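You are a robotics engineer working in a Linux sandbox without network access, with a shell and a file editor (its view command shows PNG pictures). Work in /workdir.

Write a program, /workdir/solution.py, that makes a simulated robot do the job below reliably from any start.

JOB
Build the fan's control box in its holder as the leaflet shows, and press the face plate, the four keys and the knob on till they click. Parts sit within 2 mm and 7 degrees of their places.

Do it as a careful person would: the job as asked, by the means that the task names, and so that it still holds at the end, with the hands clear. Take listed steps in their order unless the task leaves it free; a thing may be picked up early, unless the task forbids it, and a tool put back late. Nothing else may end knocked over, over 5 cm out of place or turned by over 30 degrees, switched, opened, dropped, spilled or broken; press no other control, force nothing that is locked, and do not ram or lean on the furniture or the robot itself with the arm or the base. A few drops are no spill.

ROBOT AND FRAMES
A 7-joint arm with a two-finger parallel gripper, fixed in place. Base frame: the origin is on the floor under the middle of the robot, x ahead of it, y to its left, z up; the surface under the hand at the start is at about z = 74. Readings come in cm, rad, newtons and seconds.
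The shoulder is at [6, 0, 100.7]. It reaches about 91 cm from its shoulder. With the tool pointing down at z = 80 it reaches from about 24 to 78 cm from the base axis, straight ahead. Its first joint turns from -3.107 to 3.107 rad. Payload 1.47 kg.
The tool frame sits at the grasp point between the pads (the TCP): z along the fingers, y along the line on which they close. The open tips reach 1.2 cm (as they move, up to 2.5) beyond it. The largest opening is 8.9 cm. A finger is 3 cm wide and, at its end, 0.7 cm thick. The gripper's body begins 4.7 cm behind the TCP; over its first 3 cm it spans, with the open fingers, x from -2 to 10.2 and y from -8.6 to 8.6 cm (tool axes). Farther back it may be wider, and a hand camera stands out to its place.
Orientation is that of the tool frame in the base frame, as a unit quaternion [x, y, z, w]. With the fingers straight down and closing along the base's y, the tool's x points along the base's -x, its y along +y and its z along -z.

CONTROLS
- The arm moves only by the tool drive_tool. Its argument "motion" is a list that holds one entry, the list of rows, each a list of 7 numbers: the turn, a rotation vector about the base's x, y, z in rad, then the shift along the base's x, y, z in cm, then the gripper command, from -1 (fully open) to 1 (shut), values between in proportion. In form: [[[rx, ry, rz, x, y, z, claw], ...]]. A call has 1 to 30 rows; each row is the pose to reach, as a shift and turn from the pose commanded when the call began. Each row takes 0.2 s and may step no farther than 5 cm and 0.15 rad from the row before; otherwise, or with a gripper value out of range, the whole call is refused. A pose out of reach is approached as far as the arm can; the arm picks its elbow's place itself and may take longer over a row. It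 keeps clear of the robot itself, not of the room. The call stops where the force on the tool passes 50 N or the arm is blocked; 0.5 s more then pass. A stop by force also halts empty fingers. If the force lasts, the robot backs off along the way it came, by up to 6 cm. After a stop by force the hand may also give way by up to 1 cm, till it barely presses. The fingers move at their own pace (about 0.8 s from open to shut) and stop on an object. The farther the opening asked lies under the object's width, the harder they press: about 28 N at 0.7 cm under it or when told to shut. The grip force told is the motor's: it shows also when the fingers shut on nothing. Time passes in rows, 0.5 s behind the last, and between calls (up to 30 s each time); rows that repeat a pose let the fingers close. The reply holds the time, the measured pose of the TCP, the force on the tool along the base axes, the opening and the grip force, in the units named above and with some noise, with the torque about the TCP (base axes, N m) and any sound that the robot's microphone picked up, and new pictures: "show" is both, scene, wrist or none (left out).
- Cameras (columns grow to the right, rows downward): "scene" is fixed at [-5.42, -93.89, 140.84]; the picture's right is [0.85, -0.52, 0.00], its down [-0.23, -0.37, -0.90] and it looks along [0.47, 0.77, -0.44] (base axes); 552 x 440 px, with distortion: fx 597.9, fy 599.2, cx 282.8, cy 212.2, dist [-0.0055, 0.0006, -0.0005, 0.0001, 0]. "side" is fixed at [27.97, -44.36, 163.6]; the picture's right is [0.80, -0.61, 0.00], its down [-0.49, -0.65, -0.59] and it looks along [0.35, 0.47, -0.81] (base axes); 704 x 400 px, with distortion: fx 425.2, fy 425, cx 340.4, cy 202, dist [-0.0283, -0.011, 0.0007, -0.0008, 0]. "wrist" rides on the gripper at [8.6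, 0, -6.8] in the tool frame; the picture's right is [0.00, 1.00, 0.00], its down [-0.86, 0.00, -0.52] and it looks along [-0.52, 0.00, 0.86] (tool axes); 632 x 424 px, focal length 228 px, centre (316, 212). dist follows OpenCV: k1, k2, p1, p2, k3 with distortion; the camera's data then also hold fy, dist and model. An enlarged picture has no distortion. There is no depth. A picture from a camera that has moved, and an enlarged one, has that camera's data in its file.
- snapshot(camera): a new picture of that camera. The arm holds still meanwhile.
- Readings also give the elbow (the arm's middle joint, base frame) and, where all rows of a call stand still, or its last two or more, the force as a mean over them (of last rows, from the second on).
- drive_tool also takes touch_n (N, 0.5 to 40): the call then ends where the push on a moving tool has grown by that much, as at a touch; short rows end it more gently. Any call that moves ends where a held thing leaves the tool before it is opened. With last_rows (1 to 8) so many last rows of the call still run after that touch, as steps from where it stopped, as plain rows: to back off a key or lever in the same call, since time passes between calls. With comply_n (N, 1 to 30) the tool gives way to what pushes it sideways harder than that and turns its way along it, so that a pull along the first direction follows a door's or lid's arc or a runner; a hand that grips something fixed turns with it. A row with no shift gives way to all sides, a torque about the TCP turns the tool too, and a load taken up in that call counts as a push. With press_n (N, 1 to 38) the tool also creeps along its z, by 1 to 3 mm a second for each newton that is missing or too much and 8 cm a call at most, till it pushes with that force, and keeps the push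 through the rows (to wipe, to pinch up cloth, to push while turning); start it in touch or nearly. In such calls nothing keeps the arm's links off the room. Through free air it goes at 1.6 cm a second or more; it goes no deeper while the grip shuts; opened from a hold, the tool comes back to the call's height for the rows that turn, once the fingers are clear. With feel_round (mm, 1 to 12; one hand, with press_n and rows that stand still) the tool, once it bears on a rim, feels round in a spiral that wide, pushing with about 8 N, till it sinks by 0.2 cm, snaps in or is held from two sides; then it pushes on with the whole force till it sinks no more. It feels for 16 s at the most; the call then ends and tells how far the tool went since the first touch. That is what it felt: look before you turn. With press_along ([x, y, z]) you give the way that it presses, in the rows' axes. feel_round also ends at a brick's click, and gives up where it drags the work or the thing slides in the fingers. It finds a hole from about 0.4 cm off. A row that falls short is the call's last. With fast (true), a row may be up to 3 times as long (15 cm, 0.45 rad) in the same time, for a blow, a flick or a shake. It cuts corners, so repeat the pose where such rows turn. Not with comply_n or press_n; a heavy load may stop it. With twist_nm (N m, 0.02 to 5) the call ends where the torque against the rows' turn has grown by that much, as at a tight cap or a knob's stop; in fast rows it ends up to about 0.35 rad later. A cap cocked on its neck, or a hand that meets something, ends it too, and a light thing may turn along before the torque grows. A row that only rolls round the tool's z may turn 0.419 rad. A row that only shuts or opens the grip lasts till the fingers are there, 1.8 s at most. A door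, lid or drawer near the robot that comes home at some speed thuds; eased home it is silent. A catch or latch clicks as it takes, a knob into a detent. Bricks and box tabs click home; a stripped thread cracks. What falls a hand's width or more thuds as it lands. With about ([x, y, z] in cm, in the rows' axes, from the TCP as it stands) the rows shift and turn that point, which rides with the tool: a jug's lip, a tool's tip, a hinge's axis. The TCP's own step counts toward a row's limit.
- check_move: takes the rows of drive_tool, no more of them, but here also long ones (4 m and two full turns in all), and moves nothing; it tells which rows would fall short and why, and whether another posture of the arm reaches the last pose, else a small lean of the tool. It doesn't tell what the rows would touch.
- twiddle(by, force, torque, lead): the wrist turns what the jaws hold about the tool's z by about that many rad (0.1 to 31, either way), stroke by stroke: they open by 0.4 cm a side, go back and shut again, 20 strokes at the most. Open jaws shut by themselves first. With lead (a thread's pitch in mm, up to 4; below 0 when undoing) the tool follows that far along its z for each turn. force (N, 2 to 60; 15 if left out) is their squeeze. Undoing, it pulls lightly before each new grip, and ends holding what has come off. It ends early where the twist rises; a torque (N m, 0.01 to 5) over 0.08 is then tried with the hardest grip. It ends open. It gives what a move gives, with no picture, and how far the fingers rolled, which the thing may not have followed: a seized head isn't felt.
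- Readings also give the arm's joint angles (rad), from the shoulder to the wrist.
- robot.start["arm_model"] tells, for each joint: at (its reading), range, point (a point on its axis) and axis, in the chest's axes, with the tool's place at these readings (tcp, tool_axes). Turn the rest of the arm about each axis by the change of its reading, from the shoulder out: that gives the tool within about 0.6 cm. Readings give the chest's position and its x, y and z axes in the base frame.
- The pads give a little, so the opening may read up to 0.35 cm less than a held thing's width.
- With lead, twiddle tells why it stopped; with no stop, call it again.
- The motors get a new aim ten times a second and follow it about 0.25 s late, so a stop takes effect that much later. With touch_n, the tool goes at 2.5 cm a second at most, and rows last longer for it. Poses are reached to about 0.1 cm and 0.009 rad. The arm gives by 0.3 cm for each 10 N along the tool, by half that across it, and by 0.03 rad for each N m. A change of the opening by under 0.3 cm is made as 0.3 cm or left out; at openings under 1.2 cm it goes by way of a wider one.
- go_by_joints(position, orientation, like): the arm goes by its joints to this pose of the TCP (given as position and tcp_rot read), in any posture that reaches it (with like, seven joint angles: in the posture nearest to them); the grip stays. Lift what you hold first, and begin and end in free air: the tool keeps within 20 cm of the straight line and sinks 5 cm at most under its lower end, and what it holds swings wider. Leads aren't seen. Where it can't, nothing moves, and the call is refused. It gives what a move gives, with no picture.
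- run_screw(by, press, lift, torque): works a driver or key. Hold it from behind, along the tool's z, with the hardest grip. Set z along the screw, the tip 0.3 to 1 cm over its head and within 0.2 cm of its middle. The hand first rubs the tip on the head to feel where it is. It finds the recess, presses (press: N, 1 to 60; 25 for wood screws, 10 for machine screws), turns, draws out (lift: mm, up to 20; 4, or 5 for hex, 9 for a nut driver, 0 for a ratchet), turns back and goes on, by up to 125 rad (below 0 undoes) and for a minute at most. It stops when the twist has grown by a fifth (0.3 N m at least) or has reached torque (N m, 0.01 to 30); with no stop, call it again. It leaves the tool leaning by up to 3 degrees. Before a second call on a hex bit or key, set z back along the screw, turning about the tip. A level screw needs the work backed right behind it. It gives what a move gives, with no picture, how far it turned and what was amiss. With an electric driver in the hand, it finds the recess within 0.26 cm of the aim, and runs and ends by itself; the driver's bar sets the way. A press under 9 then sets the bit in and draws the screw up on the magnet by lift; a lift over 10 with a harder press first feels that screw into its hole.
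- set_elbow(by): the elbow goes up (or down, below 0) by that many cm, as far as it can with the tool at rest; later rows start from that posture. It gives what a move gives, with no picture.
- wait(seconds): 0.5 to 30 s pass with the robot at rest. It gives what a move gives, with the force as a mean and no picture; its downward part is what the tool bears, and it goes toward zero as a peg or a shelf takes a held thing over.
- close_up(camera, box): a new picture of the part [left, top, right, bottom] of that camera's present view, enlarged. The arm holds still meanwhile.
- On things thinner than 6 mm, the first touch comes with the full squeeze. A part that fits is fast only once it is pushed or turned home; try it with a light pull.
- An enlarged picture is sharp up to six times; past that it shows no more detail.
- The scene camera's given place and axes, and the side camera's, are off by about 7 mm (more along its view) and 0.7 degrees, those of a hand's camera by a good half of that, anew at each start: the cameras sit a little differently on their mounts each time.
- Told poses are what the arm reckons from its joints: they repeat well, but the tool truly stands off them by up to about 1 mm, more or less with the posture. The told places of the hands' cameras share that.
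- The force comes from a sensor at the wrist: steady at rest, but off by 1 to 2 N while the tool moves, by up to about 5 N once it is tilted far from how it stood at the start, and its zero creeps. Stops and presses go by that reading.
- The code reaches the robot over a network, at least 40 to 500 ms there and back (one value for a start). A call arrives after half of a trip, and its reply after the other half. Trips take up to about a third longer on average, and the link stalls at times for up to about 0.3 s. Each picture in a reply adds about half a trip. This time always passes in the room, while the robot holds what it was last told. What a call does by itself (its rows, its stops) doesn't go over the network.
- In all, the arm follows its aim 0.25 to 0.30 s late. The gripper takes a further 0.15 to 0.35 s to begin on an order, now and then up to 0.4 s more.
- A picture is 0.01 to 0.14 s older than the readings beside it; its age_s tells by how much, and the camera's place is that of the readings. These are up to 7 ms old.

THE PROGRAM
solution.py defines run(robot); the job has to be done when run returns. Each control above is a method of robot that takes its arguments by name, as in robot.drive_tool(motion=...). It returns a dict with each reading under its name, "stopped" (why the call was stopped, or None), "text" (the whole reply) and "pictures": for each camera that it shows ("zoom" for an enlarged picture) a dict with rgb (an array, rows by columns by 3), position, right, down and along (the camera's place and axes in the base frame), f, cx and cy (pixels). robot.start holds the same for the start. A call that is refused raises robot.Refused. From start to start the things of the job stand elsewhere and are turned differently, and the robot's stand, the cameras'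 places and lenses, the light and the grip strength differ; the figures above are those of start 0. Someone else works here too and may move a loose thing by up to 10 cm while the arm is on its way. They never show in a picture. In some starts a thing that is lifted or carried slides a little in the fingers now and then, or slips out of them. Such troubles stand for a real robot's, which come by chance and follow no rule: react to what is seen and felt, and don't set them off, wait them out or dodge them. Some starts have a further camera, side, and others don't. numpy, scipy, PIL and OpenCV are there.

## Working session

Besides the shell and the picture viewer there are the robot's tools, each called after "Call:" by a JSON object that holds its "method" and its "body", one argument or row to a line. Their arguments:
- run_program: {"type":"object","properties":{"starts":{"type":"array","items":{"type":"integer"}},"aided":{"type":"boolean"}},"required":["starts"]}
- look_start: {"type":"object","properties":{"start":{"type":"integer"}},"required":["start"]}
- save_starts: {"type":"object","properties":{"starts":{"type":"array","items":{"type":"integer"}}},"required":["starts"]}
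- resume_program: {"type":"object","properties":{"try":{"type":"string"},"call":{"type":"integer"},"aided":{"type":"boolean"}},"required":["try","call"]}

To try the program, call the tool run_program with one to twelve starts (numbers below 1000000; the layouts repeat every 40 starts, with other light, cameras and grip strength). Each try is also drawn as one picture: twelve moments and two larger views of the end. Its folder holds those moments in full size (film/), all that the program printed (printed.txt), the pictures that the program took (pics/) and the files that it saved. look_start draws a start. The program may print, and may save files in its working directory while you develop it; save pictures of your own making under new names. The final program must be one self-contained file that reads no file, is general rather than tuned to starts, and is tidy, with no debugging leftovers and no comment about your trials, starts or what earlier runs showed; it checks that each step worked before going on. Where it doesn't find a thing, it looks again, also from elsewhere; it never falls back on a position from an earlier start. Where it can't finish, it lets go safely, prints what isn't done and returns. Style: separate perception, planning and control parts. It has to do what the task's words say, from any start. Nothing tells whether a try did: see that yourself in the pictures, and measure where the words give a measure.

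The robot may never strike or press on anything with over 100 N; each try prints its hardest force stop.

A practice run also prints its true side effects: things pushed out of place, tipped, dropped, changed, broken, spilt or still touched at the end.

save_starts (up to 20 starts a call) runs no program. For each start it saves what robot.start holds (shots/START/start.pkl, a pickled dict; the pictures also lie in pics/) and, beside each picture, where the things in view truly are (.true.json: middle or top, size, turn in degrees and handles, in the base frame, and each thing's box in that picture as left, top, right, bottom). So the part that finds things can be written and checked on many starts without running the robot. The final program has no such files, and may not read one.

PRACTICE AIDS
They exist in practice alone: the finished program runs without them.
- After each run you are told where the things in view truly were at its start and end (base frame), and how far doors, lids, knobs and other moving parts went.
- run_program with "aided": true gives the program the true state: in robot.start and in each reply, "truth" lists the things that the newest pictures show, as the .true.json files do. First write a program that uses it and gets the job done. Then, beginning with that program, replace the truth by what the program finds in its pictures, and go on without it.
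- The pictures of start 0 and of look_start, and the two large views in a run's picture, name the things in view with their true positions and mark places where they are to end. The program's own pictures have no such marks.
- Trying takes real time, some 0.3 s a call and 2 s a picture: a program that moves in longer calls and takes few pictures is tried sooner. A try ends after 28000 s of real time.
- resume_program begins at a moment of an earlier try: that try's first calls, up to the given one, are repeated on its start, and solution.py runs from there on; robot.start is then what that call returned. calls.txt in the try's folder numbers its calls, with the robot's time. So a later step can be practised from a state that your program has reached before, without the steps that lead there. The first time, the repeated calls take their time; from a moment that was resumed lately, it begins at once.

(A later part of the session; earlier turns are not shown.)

```bash
cd /workdir; ls; ls src dev runs | head -120; wc -l src/*.py solution.py
```

```text
__pycache__
dev
pics
runs
shots
solution.py
src
start0
v
dev:
base.py
build.sh
case.pkl
case2.pkl
case3.pkl
case4.pkl
col.py
debug.py
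ed.py
ev.sh
exp1.py
f.sh
fitlib.py
log.sh
m1.py
m2.py
m3.py
m4.py
m5.py
m6.py
mont.py
pfit.py
pics.py
rect.py
show.py
sol.py
src_v1
src_v2
src_v3
src_v4
t1.py
tcal.py
tcal2.py
tfall.py
thand.py
tleaf.py
tplan.py
tplan2.py
tpush.py
trake.py
tseat.py
tslide.py
tsurvey.py
tsv.py

runs:
002_start0
003_start0
004_start0
005_start4
006_start0
007_start0
008_start0
009_start0
009_start2
009_start4
009_start5
010_start0
011_start0
012_start0
013_start0
014_start0
015_start0
016_start0
017_start0
018_start1
018_start2
018_start3
018_start4
018_start5
018_start6
019_start1
019_start10
019_start11
019_start12
019_start13
019_start14
019_start2
019_start5
019_start6
019_start7
019_start8
019_start9
020_start0
021_start2
021_start5
021_start6
021_start8
021_start9
022_start6
023_start17
023_start6
024_start2
025_start2
026_start0
026_start10
026_start4
026_start6
026_start7
027_start11
027_start15
027_start5
027_start6
027_start7
028_start15
028_start4
028_start6
028_start7
028_start9

src:
10_geometry.py
20_fitting.py
30_survey.py
35_recognising.py
40_planning.py
50_control.py
60_job.py
   522 src/10_geometry.py
   288 src/20_fitting.py
   226 src/30_survey.py
   259 src/35_recognising.py
   456 src/40_planning.py
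    94 src/50_control.py
   519 src/60_job.py
  2364 solution.py
  4728 total
```

```bash
cd /workdir; cat src/10_geometry.py
```

```text
"""Builds the fan control box in its holder, in the order of the leaflet.

The file has five parts: geometry and part models, perception, planning, control, and the job.
Lengths are in cm, angles in rad, poses are 4 x 4 matrices.  A part's own frame has its origin in
the middle of its underside, z up and x along its length (in the box: towards the timer).
"""
import copy
from contextlib import suppress
from dataclasses import dataclass, replace
from functools import lru_cache
from itertools import islice, product

import cv2
import numpy as np
from scipy.spatial.transform import Rotation

# ======================================================================================
# Geometry and part models
# ======================================================================================

DEG = np.pi / 180
X, Y, UP = np.eye(3)
inv = np.linalg.inv


def shift(x=0.0, y=0.0, z=0.0):
    pose = np.eye(4)
    pose[:3, 3] = x, y, z
    return pose


def turn(x=0.0, y=0.0, z=0.0):
    """The pose of a rotation vector."""
    pose = np.eye(4)
    pose[:3, :3] = cv2.Rodrigues(np.array([x, y, z], float))[0]
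    return pose


def spun(pose, yaw, pivot):
    """The pose turned about the vertical through a point of its own."""
    return nudged(pose, np.array([0, 0, 0, 0, 0, yaw]), pivot)


def place(x, y, z, yaw):
    return shift(x, y, z) @ turn(z=yaw)


def apply(pose, points):
    return np.asarray(points, float) @ pose[:3, :3].T + pose[:3, 3]


def nudged(pose, step, pivot):
    """The pose shifted by step[:3] and turned by step[3:] about a point of its own."""
    centre = apply(pose, pivot)
    return shift(*(centre + step[:3])) @ turn(*step[3:]) @ shift(*-centre) @ pose


def rotation_of(pose):
    return Rotation.from_matrix(pose[:3, :3]).as_rotvec()


def yaw_of(pose):
    return np.arctan2(pose[1, 0], pose[0, 0])


def tilt_of(pose):
    return np.arccos(np.clip(pose[2, 2], -1, 1))


def unit(vector):
    return vector / np.linalg.norm(vector)


def level_distance(first, second):
    return np.hypot(first[0] - second[0], first[1] - second[1])


def aligning(start, end):
    """The least turn that takes one unit vector to another."""
    axis = np.cross(start, end)
    size = np.linalg.norm(axis)
    return turn(*(axis / size if size > 1e-9 else X) * np.arctan2(size, start @ end))


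def face_of(pose):
    """The direction along one of a thing's own axes that points most nearly up."""
    axis = np.abs(pose[2, :3]).argmax()
    return np.eye(3)[axis] * np.sign(pose[2, axis])


def slant_of(pose):
    """The angle by which a thing is off resting squarely on one of its faces."""
    return np.arccos(min(np.abs(pose[2, :3]).max(), 1))


def wrap(angle, period=2 * np.pi):
    return (angle + period / 2) % period - period / 2


def ramp(value, zero, one):
    return np.clip((value - zero) / (one - zero), 0, 1)


def lattice(xs, ys, zs):
    return np.stack(np.meshgrid(xs, ys, zs, indexing='ij'), -1).reshape(-1, 3).astype(float)


def corners(low, high):
    return lattice(*zip(low, high))


class Shape:
    """A rigid thing: the edges that a camera sees of it and the convex solids that it fills."""

    def __init__(self):
        self.lines = []       # sharp edges, as pairs of points
        self.cylinders = []   # upright cylinders, whose outline depends on the viewpoint
        self.cushions = []    # boxes with rounded edges, likewise
        self.solids = []      # rows (nx, ny, nz, d): inside is n . p <= d
        self.bounds = []      # (low, high) corners of each solid
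        self.creases = False  # whether rounded edges count inside the outline too, where they are vague

    def line(self, start, end):
        self.lines.append((start, end))

    def loop(self, points, trim=0.0):
        points = np.array(points, float)
        for start, end in zip(points, np.roll(points, -1, 0)):
            cut = (end - start) / np.linalg.norm(end - start) * trim
            self.line(start + cut, end - cut)

    def rect(self, x, y, z, length, width, trim=0.0):
        self.loop([(x + i * length / 2, y + j * width / 2, z)
                   for i, j in ((-1, -1), (1, -1), (1, 1), (-1, 1))], trim)

    def circle(self, x, y, z, radius, plane=(X, Y)):
        angles = np.linspace(0, 2 * np.pi, 32 if radius > 1 else 16 if radius > 0.25 else 8, endpoint=False)
        radius *= 1 + (np.pi / len(angles)) ** 2 / 3
        self.loop([(x, y, z) + radius * (np.cos(a) * plane[0] + np.sin(a) * plane[1]) for a in angles])

    def solid(self, x, y, bottom, top, length, width):
        low = np.array([x - length / 2, y - width / 2, bottom])
        high = np.array([x + length / 2, y + width / 2, top])
        self.solids.append(np.column_stack([np.vstack([np.eye(3), -np.eye(3)]), np.r_[high, -low]]))
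        self.bounds.append((low, high))

    def round_solid(self, x, bottom, top, radius):
        sides = [(np.cos(a), np.sin(a), 0, 0.98 * radius + x * np.cos(a)) for a in np.arange(16) * np.pi / 8]
        self.solids.append(np.array(sides + [(0, 0, 1, top), (0, 0, -1, -bottom)]))
        self.bounds.append((np.array([x - radius, -radius, bottom]), np.array([x + radius, radius, top])))

    def walls(self, x, y, bottom, top, length, width, thickness):
        for side in (-1, 1):
            self.solid(x + side * (length - thickness) / 2, y, bottom, top, thickness, width)
            self.solid(x, y + side * (width - thickness) / 2, bottom, top, length, thickness)

    def box(self, x, y, bottom, top, length, width, trim=0.0):
        """A box with sharp edges, or with rounded upright corners if trim is given."""
        self.rect(x, y, bottom, length, width, trim)
        self.rect(x, y, top, length, width, trim)
        self.solid(x, y, bottom, top, length, width)
        if not trim:
            for corner in corners(*self.bounds[-1])[::2]:
                self.line(corner, corner + (top - bottom) * UP)

    def cushion(self, bottom, top, length, width, radius):
        self.cushions.append((np.array([0, 0, (bottom + top) / 2]),
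                              np.array([length, width, top - bottom]) / 2 - radius, radius))
        gap = 0.35 * radius
        self.solid(0, 0, bottom + gap, top - gap, length - 2 * gap, width - 2 * gap)
        self.bounds[-1] = (np.array([-length / 2, -width / 2, bottom]), np.array([length / 2, width / 2, top]))

    def cylinder(self, bottom, top, radius):
        self.circle(0, 0, bottom, radius)
        self.circle(0, 0, top, radius)
        self.cylinders.append((bottom, top, radius))
        self.round_solid(0, bottom, top, radius)

    def done(self):
        self.lines = np.array(self.lines, float).reshape(-1, 2, 3)
        self.low = np.min([low for low, _ in self.bounds], 0)
        self.high = np.max([high for _, high in self.bounds], 0)
        self.size = self.high - self.low
        self.middle = (self.low + self.high) / 2
        self.corners = self.lines[:, 0] if self.cylinders else corners(self.low, self.high)
        return self

    def creased(self):
        shape = copy.copy(self)
        shape.creases = True
        return shape

    def edges(self, eye):
        """All edges as seen from eye (in the shape's frame), hidden ones included."""
        outline = []
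        for bottom, top, radius in self.cylinders:
            distance = np.hypot(eye[0], eye[1])
            if distance > radius:
                for side in (-1, 1):
                    angle = np.arctan2(eye[1], eye[0]) + side * np.arccos(radius / distance)
                    x, y = radius * np.cos(angle), radius * np.sin(angle)
                    outline.append(((x, y, bottom), (x, y, top)))
        for centre, half, radius in self.cushions:
            for axis in range(3):
                along, first, second = np.roll(np.eye(3), -axis, 0)
                for a, b in ((first, second), (first, -second), (-first, second), (-first, -second)):
                    middle = centre + (a + b) * half
                    facing = a @ (eye - middle), b @ (eye - middle)
                    if facing[0] * facing[1] < 0:
                        middle = middle + radius * unit(a * abs(facing[1]) + b * abs(facing[0]))
                    elif self.creases and min(facing) > 0.15 * max(facing) > 0:
                        middle = middle + radius * unit(a + b)
                    else:
                        continue
                    outline.append((middle - along * half, middle + along * half))
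        return np.concatenate([self.lines, np.array(outline, float).reshape(-1, 2, 3)])

    def hides(self, eye, points):
        """Which of the points lie behind one of the solids, seen from eye."""
        hidden = np.zeros(len(points), bool)
        rays = points - eye
        for faces in self.solids:
            slope = rays @ faces[:, :3].T
            slope[np.abs(slope) < 1e-9] = 1e-9
            reach = (faces[:, 3] - 0.005 - faces[:, :3] @ eye) / slope
            enter = np.where(slope < 0, reach, 0).max(1)
            leave = np.where(slope > 0, reach, 1).min(1)
            hidden |= np.maximum(enter, 0) < np.minimum(leave, 1)
        return hidden

    def bottom(self, pose):
        return apply(pose, self.corners)[:, 2].min()

    def on(self, pose, height):
        """The pose, raised or lowered so that the shape's lowest point is at that height."""
        return shift(z=height - self.bottom(pose)) @ pose

    def laid(self, face, spot, height, yaw=0.0):
        """The pose in which it rests at that height with its middle over the spot and that direction up."""
        return self.on(place(*spot[:2], 0, yaw) @ aligning(face, UP) @ shift(*-self.middle), height)

    def levelled(self, pose):
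        """The pose, tipped about the middle onto its nearest face."""
        tip = rotation_of(aligning(pose[:3, :3] @ face_of(pose), UP))
        return nudged(pose, np.r_[0, 0, 0, tip], self.middle)

    def distance(self, points):
        """Signed distance of the points from the solids (never more than the true one)."""
        nearest = np.full(len(points), np.inf)
        for faces in self.solids:
            beyond = points @ faces[:, :3].T - faces[:, 3]
            gap = beyond.max(1)
            if len(faces) == 6:
                gap = np.where(gap > 0, np.linalg.norm(np.maximum(beyond, 0), axis=1), gap)
            nearest = np.minimum(nearest, gap)
        return nearest

    def skin(self, spacing, depth=0.0):
        """Points all over the solids' surfaces, or that deep under them; larger solids get them farther apart."""
        points = []
        for low, high in self.bounds:
            inset = np.minimum(depth, (high - low) / 2)
            low, high, step = low + inset, high - inset, max(spacing, np.max(high - low) / 14)
            axes = [np.linspace(a, b, int(np.ceil((b - a) / step)) + 1) for a, b in zip(low, high)]
            grid = lattice(*axes)
            points.append(grid[(np.isclose(grid, low) | np.isclose(grid, high)).any(1)])
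        points = np.concatenate(points)
        return points[self.distance(points) < -depth / 2] if depth else points


# Places in the case's frame.
STEM_X = (0.6, -1.8, -4.2, -6.6)
LAMP_X, TIMER_X = 2.5, 5.8
CONTACT_Y, RAIL_Y = -1.8, 1.75
CASE_FLOOR, CASE_TOP = 0.4, 1.6
HOLDER_FLOOR = 1.0
# Places of the contacts and the rail along their rack, and the depth of its slots.
RACK_CONTACT_X, RACK_RAIL_X, RACK_FLOOR = (-8.5, -5.5, -2.5), 4.8, 0.38


def case_shape():
    shape = Shape()
    shape.rect(0, 0, 0, 17.6, 5.8)
    shape.rect(0, 0, CASE_TOP, 17.6, 5.8)
    shape.rect(0, 0, CASE_TOP, 17.05, 5.25)
    shape.walls(0, 0, 0, CASE_TOP, 17.6, 5.8, 0.275)
    shape.solid(0, 0, 0, CASE_FLOOR, 17.6, 5.8)
    sockets = [(x, 0, 1.6, 1.562, 1.562, 0.248) for x in STEM_X]
    sockets += [(x, CONTACT_Y, 1.3, 1.682, 0.982, 0.207) for x in STEM_X[:3]]
    sockets += [(-3, RAIL_Y, 1.0, 9.27, 0.89, 0.204)]
    for x, y, top, length, width, wall in sockets:
        shape.rect(x, y, top, length, width, 0.15)
        shape.rect(x, y, top, length - 2 * wall + 0.205, width - 2 * wall + 0.205, 0.15)
        shape.rect(x, y, top - 0.142, length - 2 * wall, width - 2 * wall, 0.1)
        shape.walls(x, y, 0, top - 0.05, length, width, wall - 0.07)
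    for x, top, radii in ((LAMP_X, 1.4, (0.718, 0.577)), (TIMER_X, 1.08, (2.533, 2.361))):
        for radius in radii:
            shape.circle(x, 0, top, radius)
        shape.round_solid(x, 0, top - 0.05, radii[0])
    return shape.done()


def holder_shape():
    shape = Shape()
    shape.cushion(0, HOLDER_FLOOR, 21.6, 9.2, 0.15)
    shape.rect(0, 0, 1.78, 19.33, 7.52)
    shape.rect(0, 0, 1.78, 18.01, 6.21)
    shape.rect(0, 0, HOLDER_FLOOR, 19.33, 7.52)
    shape.rect(0, 0, HOLDER_FLOOR, 17.72, 5.92)
    shape.walls(0, 0, HOLDER_FLOOR, 1.55, 19.33, 7.52, 0.8)
    shape.walls(0, 0, 1.55, 1.78, 19.33, 7.52, 0.655)
    for x in (-10.2, 10.2):
        for y in (-3.8, 3.8):
            shape.circle(x, y, 1.02, 0.37)
    return shape.done()


def plate_shape():
    shape = Shape()
    shape.box(0, 0, 0, 1.7, 17.6, 5.8, 0.25)
    shape.rect(0, 0, 0, 17.05, 5.25, 0.25)
    for x in STEM_X:
        shape.rect(x, 0, 1.7, 1.146, 1.146)
    shape.circle(LAMP_X, 0, 1.7, 0.51)
    shape.circle(TIMER_X, 0, 1.7, 0.376)
    return shape.done()


def bar_shape():
    shape = Shape()
    shape.box(0, 0, 0, 0.4, 9.2, 2.0, 0.25)
    for x in STEM_X:
        shape.rect(x + 3, 0, 0.4, 1.24, 1.16)
    return shape.done()


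def timer_shape():
    shape = Shape()
    shape.cylinder(0, 2.2, 2.2)
    shape.circle(0, 0, 1.92, 2.2)
    shape.circle(0, 0, 2.3, 2.115)
    shape.cylinder(2.3, 4.0, 0.3)
    shape.circle(0, 0, 4.1, 0.215)
    return shape.done()


def lamp_shape():
    shape = Shape()
    shape.cylinder(0, 3.15, 0.45)
    shape.circle(0, 0, 2.03, 0.45)
    shape.circle(0, 0, 3.4, 0.21)
    shape.solid(0, 0, 3.15, 3.4, 0.3, 0.3)
    return shape.done()


def knob_shape():
    shape = Shape()
    shape.cylinder(0, 1.3, 1.545)
    shape.circle(0, 0, 1.5, 1.355)
    shape.circle(0, 0, 0, 0.45)
    shape.solid(0, 0, 1.3, 1.5, 1.9, 1.9)
    return shape.done()


def key_shape():
    shape = Shape()
    shape.box(0, 0, 0, 0.9, 1.93, 1.98)
    shape.rect(0, 0, 0, 1.28, 1.28)
    shape.cushion(0.85, 1.48, 2.0, 2.6, 0.18)
    return shape.done()


def plain_shape(length, width, height, radius):
    shape = Shape()
    shape.cushion(0, height, length, width, radius)
    return shape.done()


def riveted_shape(length, width, rivets, bottom=0.0):
    """A contact or the rail, from some height up."""
    shape = Shape()
    shape.cushion(bottom, 2.3, length, width, 0.075)
    for x, side in product(rivets, (-1, 1)):
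        shape.circle(x, side * (width / 2 + 0.03), 1.75, 0.22, (X, UP))
    return shape.done()


def leaflet_shape():
    """The board leans back from its lower edge, which is the x axis; its foot lies behind it."""
    shape = Shape()
    shape.solid(0, 7, 0, 26.5, 43, 14)
    shape.solids[0] = np.vstack([shape.solids[0], (0, -np.cos(27 * DEG), np.sin(27 * DEG), 0)])
    return shape.done()


CONTACT, RAIL = (1.19, 0.51, [0]), (8.78, 0.39, [-3.6, -1.2, 1.2, 3.6])
SHAPES = {
    'case': case_shape(), 'plate': plate_shape(), 'bar': bar_shape(), 'timer': timer_shape(),
    'lamp': lamp_shape(), 'knob': knob_shape(), 'key': key_shape(),
    'stem': plain_shape(0.98, 0.98, 4.01, 0.1),
    'contact': riveted_shape(*CONTACT), 'rail': riveted_shape(*RAIL),
    'holder': holder_shape(), 'leaflet': leaflet_shape(),
    'contact rack': plain_shape(20.0, 2.6, 1.1, 0.05),
    'spare rack': plain_shape(18.0, 3.0, 1.6, 0.05),
    'block': plain_shape(8.0, 1.1, 0.87, 0.05),
}
# What shows of the parts that stand in the rack.
RACKED = {'contact': riveted_shape(*CONTACT, 0.72), 'rail': riveted_shape(*RAIL, 0.72)}
# The turn about its z after which a part looks and fits the same (0: any turn).
SYMMETRY = {'case': 2 * np.pi, 'plate': 2 * np.pi, 'stem': np.pi / 2, 'timer': 0, 'lamp': 0, 'knob': 0}

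# The parts that are the same upside down.
REVERSIBLE = ('stem', 'bar')
# The directions of its own, besides z, that a part may have up after a fall.
TUMBLES = {'case': [-UP], 'stem': [Y], 'contact': [Y, X], 'rail': [Y], 'timer': [Y], 'lamp': [Y],
           'plate': [-UP], 'key': [-UP, Y, X], 'knob': [-UP, Y]}
# The axes of the half turns that leave a part's outline the same but not its details; by default, just x.
FLIPS = {'case': (0 * UP, X, Y, UP), 'plate': (0 * UP, X, Y, UP), 'stem': (0 * UP,), 'bar': (0 * UP,)}
# The tints that a part shows besides its own.
SHEENS = {'contact': ('red', 'glare'), 'rail': ('glare',), 'bar': ('glare',), 'timer': ('glare',),
          'lamp': ('steel',), 'knob': ('metal',), 'case': ('glare',)}

TOOL_DOWN = turn(y=np.pi)
CAMERA_IN_TOOL = shift(8.64, 0, -6.74) @ turn(y=-np.arcsin(0.5168)) @ turn(z=np.pi / 2)
WIDEST = 8.89


def tip_reach(gap):
    """How far the finger tips stand beyond the TCP; they swing forward as they close."""
    return np.interp(gap, (0, 1.3, 2.2, 3.6, 4.4, 5.3, 6.2, 7.08, 8.0, 8.89),
                     (2.46, 2.5, 2.5, 2.44, 2.36, 2.22, 2.05, 1.82, 1.54, 1.21))


@lru_cache(maxsize=64)
def hand_shape(gap):
    """Fingers, links, body and camera in the tool frame."""
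    shape = Shape()
    tip = tip_reach(gap)
    for side in (-1, 1):
        shape.solid(0, side * (gap / 2 + 0.1), tip - 4.2, tip - 0.1, 2.96, 0.2)
        shape.solid(0, side * (gap / 2 + 0.45), tip - 4.2, tip, 3.2, 0.5)
        shape.solid(0, side * (gap / 2 + 1.05), tip - 4.2, tip - 0.85, 1.7, 0.72)
        shape.solid(0, side * (gap / 2 + 1.05), -4.7, tip - 3.9, 3.0, 1.7)
        shape.solid(0, side * (gap / 2 + 2.6), -6.5, tip - 5.0, 1.8, 1.6)
        shape.solid(0, side * (gap / 2 + 4.3), -7.5, tip - 6.2, 1.6, 1.8)
    shape.fingers = list(shape.bounds)
    shape.solid(0, 0, -9, -4.7, 5.4, 10.2)
    shape.solid(0, 0, -17, -9, 7.4, 10.2)
    shape.solid(-4.5, 0, -12.8, -8.4, 2.4, 3.6)
    shape.solid(0, 0, -32, -17, 10, 10)
    shape.done()
    camera = Shape()
    camera.solid(9.2, 0, -10.6, -6.8, 3.8, 4.2)
    camera.solid(5.5, 0, -13, -9, 4.0, 2.0)
    shape.body = np.concatenate([shape.skin(0.25), camera.skin(0.7)])
    return shape


def finger_edges(gap):
    """The edges of the fingers that the wrist camera always sees."""
    shape = Shape()
    tip = tip_reach(gap)
    for side in (-1, 1):
        pad, back = side * gap / 2, side * (gap / 2 + 0.7)
        shape.line((1.375, pad + side * 0.2, tip), (1.375, back, tip))
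        shape.line((1.59, back, tip - 0.5), (1.59, back, tip - 3.6))
        shape.line((1.2, pad, tip - 0.13), (-1.2, pad, tip - 0.13))
        shape.line((-1.46, pad, tip - 0.5), (-1.46, pad, tip - 3.0))
    shape.bounds.append((np.array([-1.6, -gap / 2, 0]), np.array([1.6, gap / 2, tip])))
    return shape.done()


@dataclass(eq=False)
class Thing:
    """Something on the table, and what is known about it."""
    kind: str
    tint: str
    pose: np.ndarray = None
    exact: bool = False       # the pose comes from a close look, not just from the survey
    racked: bool = False
    built_in: bool = False
    lost_at: tuple = ()       # the poses at which it went missing

    @property
    def shape(self):
        return SHAPES[self.kind]

    @property
    def visible(self):
        return RACKED[self.kind] if self.racked else self.shape

    @property
    def name(self):
        return f'{self.tint} key' if self.kind == 'key' else self.kind

    @property
    def symmetry(self):
        return SYMMETRY.get(self.kind, np.pi)

    @property
    def centre(self):
        return apply(self.pose, self.shape.middle)

    @property
    def corners(self):
        return apply(self.pose, self.shape.corners)

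    @property
    def radius(self):
        return np.linalg.norm(self.shape.size) / 2

    def lose(self, pose):
        self.pose, self.lost_at = None, (*self.lost_at, pose)

    def right_way_up(self, pose):
        """Of the poses in which the part looks the same, one that has its z up or, if it lies, its y."""
        if self.kind in REVERSIBLE and pose[2, 2] < -0.7:
            return nudged(pose, np.r_[0, 0, 0, np.pi * pose[:3, 0]], self.shape.middle)
        if self.symmetry == 0 and abs(pose[2, 2]) < 0.9:
            return pose @ turn(z=np.arctan2(-pose[2, 0], pose[2, 1]))
        return pose
```

```bash
cd /workdir; cat src/40_planning.py
```

```text
# ======================================================================================
# Planning
# ======================================================================================

SHOULDER = np.array([6.0, 0.0, 100.7])
CRUISE = 6.5        # height over the table of the lowest point of hand and load on their way
FIXTURES = ('leaflet', 'holder', 'contact rack', 'spare rack', 'block')


class Stuck(Exception):
    """Something can't be done."""


class Setback(Exception):
    """Something went wrong that another try may mend."""


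def bearing(point):
    return np.arctan2(point[1] - SHOULDER[1], point[0] - SHOULDER[0])


def outward(point):
    return np.array([np.cos(bearing(point)), np.sin(bearing(point)), 0])


def lean_and_roll(pose):
    """A tool pose's lean (a level rotation vector) and its turn about the vertical.

    The roll is counted so that it passes no stop of the wrist: half a turn more than the tool's
    bearing has the camera on the side away from the robot."""
    axis = np.cross(-UP, pose[:3, 2])
    size = np.linalg.norm(axis)
    lean = axis / max(size, 1e-9) * np.arctan2(size, -pose[2, 2])
    middle = bearing(pose[:3, 3]) + np.pi
    return lean, middle + wrap(yaw_of(turn(*-lean) @ pose @ inv(TOOL_DOWN)) - middle)


def wrist_twist(pose):
    """How far the wrist is turned from the middle of its range."""
    return abs(lean_and_roll(pose)[1] - bearing(pose[:3, 3]) - np.pi)


def reachable(pose, twist=140 * DEG):
    flange = pose[:3, 3] - 24.7 * pose[:3, 2] - SHOULDER
    across = flange - (flange @ pose[:3, 2]) * pose[:3, 2]
    wrist = flange - 7.6 * across / np.linalg.norm(across)
    return np.linalg.norm(wrist) < 64.0 and np.hypot(*flange[:2]) > 20 and wrist_twist(pose) <= twist


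def lifted(pose, height):
    """A tool pose raised by that much, as nearly straight up as can be without moving across the fingers."""
    way = UP - pose[2, 1] * pose[:3, 1]
    return shift(*(way * height / way[2])) @ pose


def between(start, end, step, turn_step=0.13):
    """Tool poses from start (left out) to end, at most step apart."""
    (lean0, roll0), (lean1, roll1) = lean_and_roll(start), lean_and_roll(end)
    way = end[:3, 3] - start[:3, 3]
    angle = abs(roll1 - roll0) + np.linalg.norm(lean1 - lean0)
    count = int(np.ceil(max(np.linalg.norm(way) / step, angle / turn_step, 1e-6)))
    return [shift(*(start[:3, 3] + t * way)) @ turn(*(lean0 + t * (lean1 - lean0)))
            @ turn(z=roll0 + t * (roll1 - roll0)) @ TOOL_DOWN for t in np.arange(1, count + 1) / count]


class Scene:
    """What is known to stand on the table."""

    def __init__(self, table_z):
        self.table_z = table_z
        self.top = None     # the survey's map of the table top
        self.things = []

    def the(self, kind):
        return next(thing for thing in self.things if thing.kind == kind)

    def standing(self, *but):
        return [thing for thing in self.things if thing.pose is not None and thing not in but]

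    def loose(self):
        return [thing for thing in self.things if thing.kind not in FIXTURES and not thing.built_in]

    def supposing(self, thing, pose):
        """A scene and a thing like these, but with the thing elsewhere."""
        scene, moved = copy.copy(self), replace(thing, pose=pose)
        scene.things = [moved if other is thing else other for other in self.things]
        return scene, moved

    def rest_heights(self, thing):
        """The heights at which a loose thing's underside may rest."""
        raised = {'bar': SHAPES['block'].size[2], 'contact': RACK_FLOOR, 'rail': RACK_FLOOR}
        return [self.table_z] + ([self.table_z + raised[thing.kind]] if thing.kind in raised else [])

    def touching(self, thing, *but):
        """The things that are near enough for this one to lean on."""
        outline = apply(thing.pose, thing.shape.skin(0.5))
        return [other for other in self.standing(thing, *but) if other.kind != 'leaflet'
                and other.shape.distance(apply(inv(other.pose), outline)).min() < 1.2]

    def ledges(self, thing, *but):
        """The heights of the table and of the tops of the things near this one."""
        return self.rest_heights(thing) + [apply(other.pose, corners(*bound))[:, 2].max()
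                                           for other in self.touching(thing, *but) for bound in other.shape.bounds]

    def possible(self, thing, pose):
        """Whether a loose thing can be there without sinking into the table or into another thing."""
        core = apply(pose, thing.shape.skin(0.4, 0.18))
        for other in self.standing(thing):
            local = apply(inv(other.pose), core)
            if other.kind == 'contact rack' and thing.kind in RACKED:
                local = local[(np.abs(local[:, 1]) > 0.3) | (local[:, 2] < RACK_FLOOR - 0.1)]   # outside its slots
            if other.exact and other.shape.distance(local).min(initial=1) < 0:
                return False
        return core[:, 2].min() > self.table_z - 0.07

    def hiding(self, thing, *but):
        """Shapes and poses of the things that may hide some of this one."""
        return [(other.shape, other.pose) for other in self.standing(thing, *but) if other.kind != 'leaflet'
                and np.linalg.norm(other.centre - thing.centre) < 6 + (other.shape.size[0] + thing.shape.size[0]) / 2]

    def clearance(self, points, *but):
        """The room between the points and the things, up to 2 cm; roughly known ones get a wider berth."""
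        room = 2.0
        for thing in self.standing(*but):
            berth = 0.0 if thing.exact else 0.5
            local = apply(inv(thing.pose), points)
            local = local[((local > thing.shape.low - room - berth) & (local < thing.shape.high + room + berth)).all(1)]
            if len(local):
                room = min(room, thing.shape.distance(local).min() - berth)
        return room

    def hand_room(self, pose, gap, *but):
        points = apply(pose, hand_shape(round(gap, 1)).body)
        return -1.0 if points[:, 2].min() < self.table_z else self.clearance(points, *but)


def plan_route(scene, start, end, bulk, load=None):
    """Poses that lead from start to end: up, across (round the leaflet if need be) and down.

    bulk holds points of the hand and its load in the tool frame."""
    def raised(pose, extra=0.0):
        lack = scene.table_z + CRUISE + extra - apply(pose, bulk)[:, 2].min()
        return shift(z=max(lack, 0)) @ pose

    def drawn_in(pose, by):
        return shift(*(-by * outward(pose[:3, 3]))) @ pose

    def free(route):
        for a, b in zip(route, route[1:]):
            for pose in between(a, b, 3.0, turn_step=0.25)[:-1]:
                points = apply(pose, bulk)
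                if not reachable(pose, np.pi) or points[:, 2].min() < scene.table_z + CRUISE - 1.2:
                    return False
                if scene.clearance(points, load) < 0.3:
                    return False
        return True

    for extra in (0, 2, 5, 9, 14):
        first, last = raised(start, extra), raised(end, extra)
        for by_first, by_last in ((0, 0), (0, 10), (10, 0), (10, 10), (20, 20), (-8, -8)):
            route = [first, drawn_in(first, by_first), drawn_in(last, by_last), last]
            if free(route):
                return route + [end]
    raise Setback('no free way was found for the hand')


def camera_pose(eye, roll, lean):
    """The tool pose that has the camera at eye, leaning so that the camera looks more downward."""
    pose = turn(z=roll) @ TOOL_DOWN @ turn(y=lean)
    return shift(*(eye - apply(pose, CAMERA_IN_TOOL[:3, 3]))) @ pose


def overlook(scene, radius, angle, height):
    """The tool pose that has the camera look straight down from a place given round the shoulder."""
    eye = np.r_[SHOULDER[:2] + radius * np.array([np.cos(angle), np.sin(angle)]), scene.table_z + height]
    return camera_pose(eye, angle + np.pi, 31 * DEG)


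def home(pose):
    """A tool pose on the same bearing, high over the near side of the table."""
    angle = np.clip(bearing(pose[:3, 3]), -0.7, 0.7)
    return place(*(SHOULDER[:2] + 40 * np.array([np.cos(angle), np.sin(angle)])), 100, angle + np.pi) @ TOOL_DOWN


def in_sight(tool, point, lowest):
    """Whether the camera has the point well in its picture, which ends at that slope towards the fingers."""
    right, down, along = apply(inv(tool @ CAMERA_IN_TOOL), point)
    return -0.62 * along < down < lowest * along and abs(right) < 0.8 * along


def plan_look(scene, point, eyes, gap):
    """A tool pose from which the camera sees the point past the fingers, from the first of the eyes that will do."""
    for eye, lean, twist in product(eyes, (12, 25, 38, 52), (0, -45, 45, -90, 90)):
        pose = camera_pose(eye, bearing(point) + np.pi + twist * DEG, lean * DEG)
        if in_sight(pose, point, 0.15) and reachable(pose) and scene.hand_room(pose, gap) > 1.0:
            return pose
    raise Setback('no place was found to look from')


def plan_look_over(scene, thing, goal, gap):
    """Two tool poses, turned as for a grasp, to see the thing from: well above it, and just short of it."""
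    tips, top = apply(goal, hand_shape(round(gap, 1)).body)[:, 2].min(), thing.corners[:, 2].max()
    high = shift(z=max(scene.table_z + CRUISE, top + 2) - tips) @ goal
    ahead = (apply(inv(goal), thing.corners)[:, 0].max() - 1.5) * goal[:3, 0]
    offset = (goal[:3, 3] + ahead - apply(high, CAMERA_IN_TOOL[:3, 3])) * (1, 1, 0)
    choices = [shift(*(share * offset)) @ high for share in (1, 0.7, 0.4, -0.5)]
    first = next((pose for pose in choices if in_sight(pose, goal[:3, 3] + ahead, 0.6) and reachable(pose)
                  and scene.hand_room(pose, gap) > 0.5), high)
    return first, lifted(goal, top + 0.6 - tips)


@dataclass
class Step:
    """One part's way into the box."""
    kind: str
    tint: str
    base: str           # the thing that it is lined up with
    seat: np.ndarray    # its place, in the frame of that thing
    entry: float        # how far above its place it first meets something
    grips: list         # (turn of the hand, x, y, height of the finger tips) in the seated part's frame
    snaps: bool = False


def leaflet_steps():
    """The steps as the leaflet shows them."""
    def across(offsets, tips):
        return [(yaw, x, 0, tips) for x in offsets for yaw in (0, np.pi)]

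    middle = (0, 1.5, -1.5, 3, -3)
    steps = [Step('case', 'cream', 'holder', shift(z=HOLDER_FLOOR), 0.8, across(middle, 0.92))]
    steps += [Step('stem', 'black', 'case', shift(x, 0, CASE_FLOOR), 1.2, [(0, 0, 0, 2.3)]) for x in STEM_X]
    steps += [Step('bar', 'steel', 'case', shift(-3, 0, CASE_TOP), 2.8, across((0, 1.2, -1.2, 2.4, -2.4), 0.04))]
    steps += [Step('contact', 'orange', 'case', shift(x, CONTACT_Y, CASE_FLOOR), 0.9, [(-np.pi / 2, 0, -1.15, 1.3)])
              for x in STEM_X[:3]]
    ends = [(0, 5.1, 0, 1.58), (np.pi, -5.1, 0, 1.58)]
    steps += [Step('rail', 'yellow', 'case', shift(-3, RAIL_Y, CASE_FLOOR), 0.6, ends),
              Step('timer', 'metal', 'case', shift(TIMER_X, 0, CASE_FLOOR), 0.7, across((0,), 1.35)),
              Step('lamp', 'orange', 'case', shift(LAMP_X, 0, CASE_FLOOR), 1.0, across((0.45,), 2.4)),
              Step('plate', 'grey', 'holder', shift(z=HOLDER_FLOOR + CASE_TOP), 2.9, across(middle, 0.4), True)]
    steps += [Step('key', tint, 'plate', shift(x, 0, 2.05), 0.75, [(0, -0.4, 0, 0.55)], True)
              for tint, x in zip(('blue', 'yellow', 'white', 'red'), STEM_X)]
    return steps + [Step('knob', 'black', 'plate', shift(TIMER_X, 0, 1.85), 1.05, across((0,), 0.4), True)]


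@dataclass
class Grasp:
    tool: np.ndarray            # the tool's pose in the part's frame
    width: float
    opening: float
    seat_turn: float = 0.0      # by how much the part's frame is turned once it is seated
    up: tuple = (0, 0, 1)       # the direction of its own that is to be up if it is set down
    flush: bool = True          # whether the pads lie flat on it


def width_across(thing, yaw):
    if thing.symmetry == 0:
        return thing.shape.size[0]
    return abs(np.sin(yaw)) * thing.shape.size[0] + abs(np.cos(yaw)) * thing.shape.size[1]


def like_turns(thing):
    """The turns about its z that leave a part as it was."""
    return np.arange(0, 2 * np.pi - 0.01, thing.symmetry or 15 * DEG)


def widest_opening(scene, thing, pose, width):
    """An opening with which the fingers get round the thing, and the room that they have then."""
    for spare in (1.4, 0.7):
        room = scene.hand_room(pose, width + spare, thing)
        if room > 0.25:
            break
    return width + spare, room


def plan_grasp(scene, thing, step):
    """The best grasp that suits both where the thing stands and its seat, or None."""
    if tilt_of(thing.pose) > 30 * DEG:
        return None
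    seat = scene.the(step.base).pose @ step.seat
    options = []
    for rank, (yaw, x, y, tips) in enumerate(step.grips):
        width = width_across(thing, yaw)
        tool = shift(x, y, tips + tip_reach(width)) @ turn(z=yaw) @ TOOL_DOWN
        if not reachable(seat @ tool):
            continue
        for like in like_turns(thing):
            pose = thing.pose @ turn(z=like) @ tool
            if reachable(pose) and reachable(shift(z=CRUISE) @ pose):
                opening, room = widest_opening(scene, thing, pose, width)
                if room > 0.1:
                    merit = min(room, 0.8) + 0.3 * (opening - width) - 0.03 * rank - 0.1 * wrist_twist(pose)
                    options.append((merit, Grasp(turn(z=like) @ tool, width, opening, -like)))
    return max(options, key=lambda option: option[0], default=(0, None))[1]


def turns_left(thing, up):
    """How many quarter turns between the fingers it takes to right a part that has this direction up."""
    if up[2] > 0.7 or up[2] < -0.7 and thing.kind in REVERSIBLE:
        return 0
    return 1 if abs(up[2]) < 0.7 and extent(thing, unit(np.cross(up, UP))) < WIDEST - 1.5 else 2


def extent(thing, way):
    """A part's size along a direction of its own."""
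    size = thing.shape.size
    return np.abs(way) @ size if thing.symmetry else np.hypot(*way[:2]) * size[0] + abs(way[2]) * size[2]


def closings(thing):
    """Directions of its own along which the fingers may close on a part, and by how much they are off flush."""
    up = thing.pose[2, :3]
    if thing.symmetry == 0:
        ways = [turn(z=angle)[:3, 0] for angle in np.arange(12) * 15 * DEG]
        return [(way, 0.0) for way in ways if abs(way @ up) < 0.3]
    found = []
    for axis in np.eye(3):
        if abs(axis @ up) < 0.8:
            level = unit(axis - (axis @ up) * up)
            ways = [turn(*(up * askew * DEG))[:3, :3] @ level for askew in (0, 15, -15, 30, -30)]
            found += [(way, np.arccos(way @ axis)) for way in ways[:1 if thing.radius > 3 else 5] if way @ axis < 0.995]
            found += [(axis, 0.0)]
    return [(way, askew) for way, askew in found if extent(thing, way) < WIDEST - 1.5]


def pad_contacts(thing, way):
    """Points in a part's middle plane that pads closing along a direction of its own would press on."""
    axis = np.abs(way).argmax()
    widest = [bound for bound in thing.shape.bounds
              if bound[0][axis] < thing.shape.low[axis] + 0.1 or bound[1][axis] > thing.shape.high[axis] - 0.1]
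    low, high = np.min(widest, (0, 1)), np.max(widest, (0, 1))
    free = (np.arange(3) != axis) if thing.symmetry else UP
    lines = [np.linspace(a + 0.03, b - 0.03, 7 + int(b - a)) if spread else [(a + b) / 2]
             for a, b, spread in zip(low, high, free)]
    return lattice(*lines)


def pinches(thing, way, lean):
    """Tool poses in a part's frame that close along a way with the hand leaning so, and how deep each bites."""
    down = unit((thing.pose[2, :3] @ way) * way - thing.pose[2, :3])
    tool = np.eye(4)
    tool[:3, :3] = np.column_stack([np.cross(way, down), way, down]) @ turn(y=lean)[:3, :3]
    width = round(extent(thing, way), 1)
    tips = tip_reach(width) * tool[:3, 2]
    across = np.cross(way, down)
    reach = extent(thing, across) / 2 + 1.5
    lifts = [lift for lift in (0.04, 0.3, 0.6, 1, 1.5, 2, 3, 5, 7, 10, 15) if lift < np.ptp(thing.corners[:, 2])]
    stations, lifts = (grid.ravel() for grid in np.meshgrid(np.linspace(-reach, reach, 15 + int(2 * reach)), lifts))
    origins = thing.shape.middle - tips + stations[:, None] * across
    lowest = apply(thing.pose, origins)[:, 2] + (hand_shape(width).body @ (thing.pose @ tool)[2, :3]).min()
    origins += ((thing.shape.bottom(thing.pose) + lifts - lowest) / (thing.pose[2, :3] @ down))[:, None] * down
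    points = (pad_contacts(thing, way) - (origins + tips)[:, None]) @ tool[:3, :3]
    bites = np.minimum(1.47 - np.abs(points[..., 0]), np.minimum(-0.13 - points[..., 2], 3.2 + points[..., 2])).max(1)
    return tool, origins[bites > 0.1], bites[bites > 0.1]


def grasp_options(thing, turns):
    """Rated grasps with which a part can be set down again with so many quarter turns left to do."""
    shape, now = thing.shape, thing.pose[2, :3]
    options = []
    for (axis, askew), sign, lean in product(closings(thing), (1, -1), np.arange(-35, 61, 5) * DEG):
        way, width = sign * axis, extent(thing, axis)
        tool, origins, bites = pinches(thing, way, lean)
        first = X if abs(way[2]) > 0.5 else UP
        ups = [now] if askew else [first, -first, np.cross(way, first), np.cross(first, way)]
        for up in ups:
            last_lean = np.arctan2(up @ tool[:3, 0], -up @ tool[:3, 2])
            if not len(bites) or turns_left(thing, up) != turns or not -36 * DEG < last_lean < 61 * DEG:
                continue
            lowest = (origins - shape.middle) @ up + (hand_shape(round(width, 1)).body @ (up @ tool[:3, :3])).min()
            off_middle = np.abs((origins + 1.5 * tool[:3, 2] - shape.middle) @ tool[:3, 0])
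            merits = (2 * np.minimum(bites, 0.6) - 0.15 * np.maximum(off_middle, 0.8) - 2.5 * askew - abs(way @ now)
                      - abs(lean) * (1.0 if lean > 0 else 2.2) - 0.5 * abs(last_lean))
            clear = np.flatnonzero(lowest + extent(thing, up) / 2 > 0.03)
            ranked = clear[np.argsort(-merits[clear])]
            for k in ranked[np.unique(np.round(np.geomspace(1, len(ranked), 10)).astype(int)) - 1] if len(ranked) else []:
                grasp = Grasp(shift(*origins[k]) @ tool, width, 0, up=up, flush=not askew)
                options.append((merits[k] - 0.1 * wrist_twist(thing.pose @ grasp.tool), grasp))
    return [grasp for _, grasp in sorted(options, key=lambda option: -option[0])]


def plan_any_grasp(scene, thing, turns):
    """The best grasp that will do to move the thing and leave it so many quarter turns from upright, or None."""
    tight = None
    for grasp in grasp_options(thing, turns):
        pose = thing.pose @ grasp.tool
        if reachable(pose) and reachable(shift(z=CRUISE) @ pose):
            grasp.opening, room = widest_opening(scene, thing, pose, grasp.width)
            if room > 0.1 and thing.shape.distance(apply(grasp.tool, hand_shape(round(grasp.opening, 1)).body)).min() > 0:
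                if room > 0.3:
                    return grasp
                tight = tight or grasp
    return tight


def plan_set_down(scene, thing, hold, grasp, near):
    """Poses for a thing held so on free table, well within reach and nearest to a point first."""
    spots = [SHOULDER[:2] + radius * np.array([np.cos(angle), np.sin(angle)])
             for radius in range(39, 64, 3) for angle in np.arange(-36, 50, 4) * DEG]
    outline = thing.shape.skin(1.0)
    for spot in sorted(spots, key=lambda spot: level_distance(spot, near)):
        poses = [thing.shape.laid(grasp.up, spot, scene.table_z, yaw) for yaw in np.arange(12) * 30 * DEG]
        for pose in sorted(poses, key=lambda pose: wrist_twist(pose @ inv(hold)))[:7]:
            around = np.concatenate([apply(pose, outline) + (x, y, 0) for x in (-2, 2) for y in (-2, 2)])
            tool = shift(z=0.3) @ pose @ inv(hold)
            if (scene.top[Survey.cells(around)].all() and scene.clearance(around, thing) > 1.0 and reachable(tool)
                    and reachable(shift(z=CRUISE) @ tool) and scene.hand_room(tool, grasp.opening, thing) > 1.0):
                yield pose


def push_ways(scene, thing):
    """Directions and lengths of pushes that leave a part freer or better within reach, best first."""
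    outline = apply(thing.pose, thing.shape.skin(0.6)) + 0.15 * UP

    def ease(by):
        dropped = outline + by - (outline[:, 2].min() - scene.table_z) * UP
        distance = level_distance(thing.centre + by, SHOULDER)
        return min(scene.clearance(dropped, thing), 1.8) - 0.5 * max(distance - 68.5, 38 - distance, 0)

    side = thing.pose[:3, np.argmax(thing.shape.size * (np.abs(thing.pose[2, :3]) < 0.7))]
    now, snug, rated = ease(0), min(scene.clearance(outline, thing), 0.2) - 0.12, []
    for angle in np.arange(0, 360, 90 if thing.radius > 3 else 45) * DEG:
        way = turn(z=np.arctan2(side[1], side[0]) + angle)[:3, 0]
        gains = [(0.0, 0)]
        for length in np.arange(1, 14):
            moved = outline + length * way
            if scene.clearance(moved, thing) < snug or not scene.top[Survey.cells(moved)].all():
                break
            gains.append((ease(length * way) - now - 0.05 * length, length))
        rated.append((*max(gains), way))
    return [(way, length) for gain, length, way in sorted(rated, key=lambda entry: -entry[0]) if gain > 0.15]


def plan_push(scene, thing):
    """For a part that can't be grasped: an opening, and the two ends of a stroke that pushes it elsewhere; or None."""
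    outline = apply(thing.pose, thing.shape.skin(0.4))
    tilt = np.cross(outward(thing.centre), UP)
    for way, length in push_ways(scene, thing):
        across = np.cross(UP, way)
        wide = np.ptp(outline @ across)
        asides = [aside for aside in (0, 1, -1, 2, -2, 3, -3) if abs(aside) < wide / 2 + 0.9]
        lifts = [lift for lift in (0.12, 0.5, 0.9, 1.3, 1.8, 2.3, 2.8) if scene.table_z + lift < outline[:, 2].max() - 0.2]
        for aside, lean, twist, lift in product(asides, (0, 15, 25, 35, 45), (90, -90, 0, 180), lifts):
            gap = 4.4 if wide > 8 and twist in (0, 180) else 0.0
            pose = turn(*(lean * DEG * tilt)) @ turn(z=np.arctan2(way[1], way[0]) + twist * DEG) @ TOOL_DOWN
            points = apply(pose, hand_shape(gap).body)
            height = scene.table_z + lift - points[:, 2].min()
            front = (points[points[:, 2] + height < outline[:, 2].max() + 0.2] @ way).max()
            behind = (outline @ way).min() - front - 0.4
            start = shift(*((thing.centre @ across + aside) * across + behind * way + height * UP)) @ pose
            stroke = between(start, shift(*((length + 0.4) * way)) @ start, 1.5)
            if reachable(start) and reachable(shift(z=CRUISE) @ start) and reachable(stroke[-1]):
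                if all(scene.hand_room(at, gap, thing) > 0.1 for at in [start, *stroke]):
                    return gap, start, stroke[-1]
    return None
```

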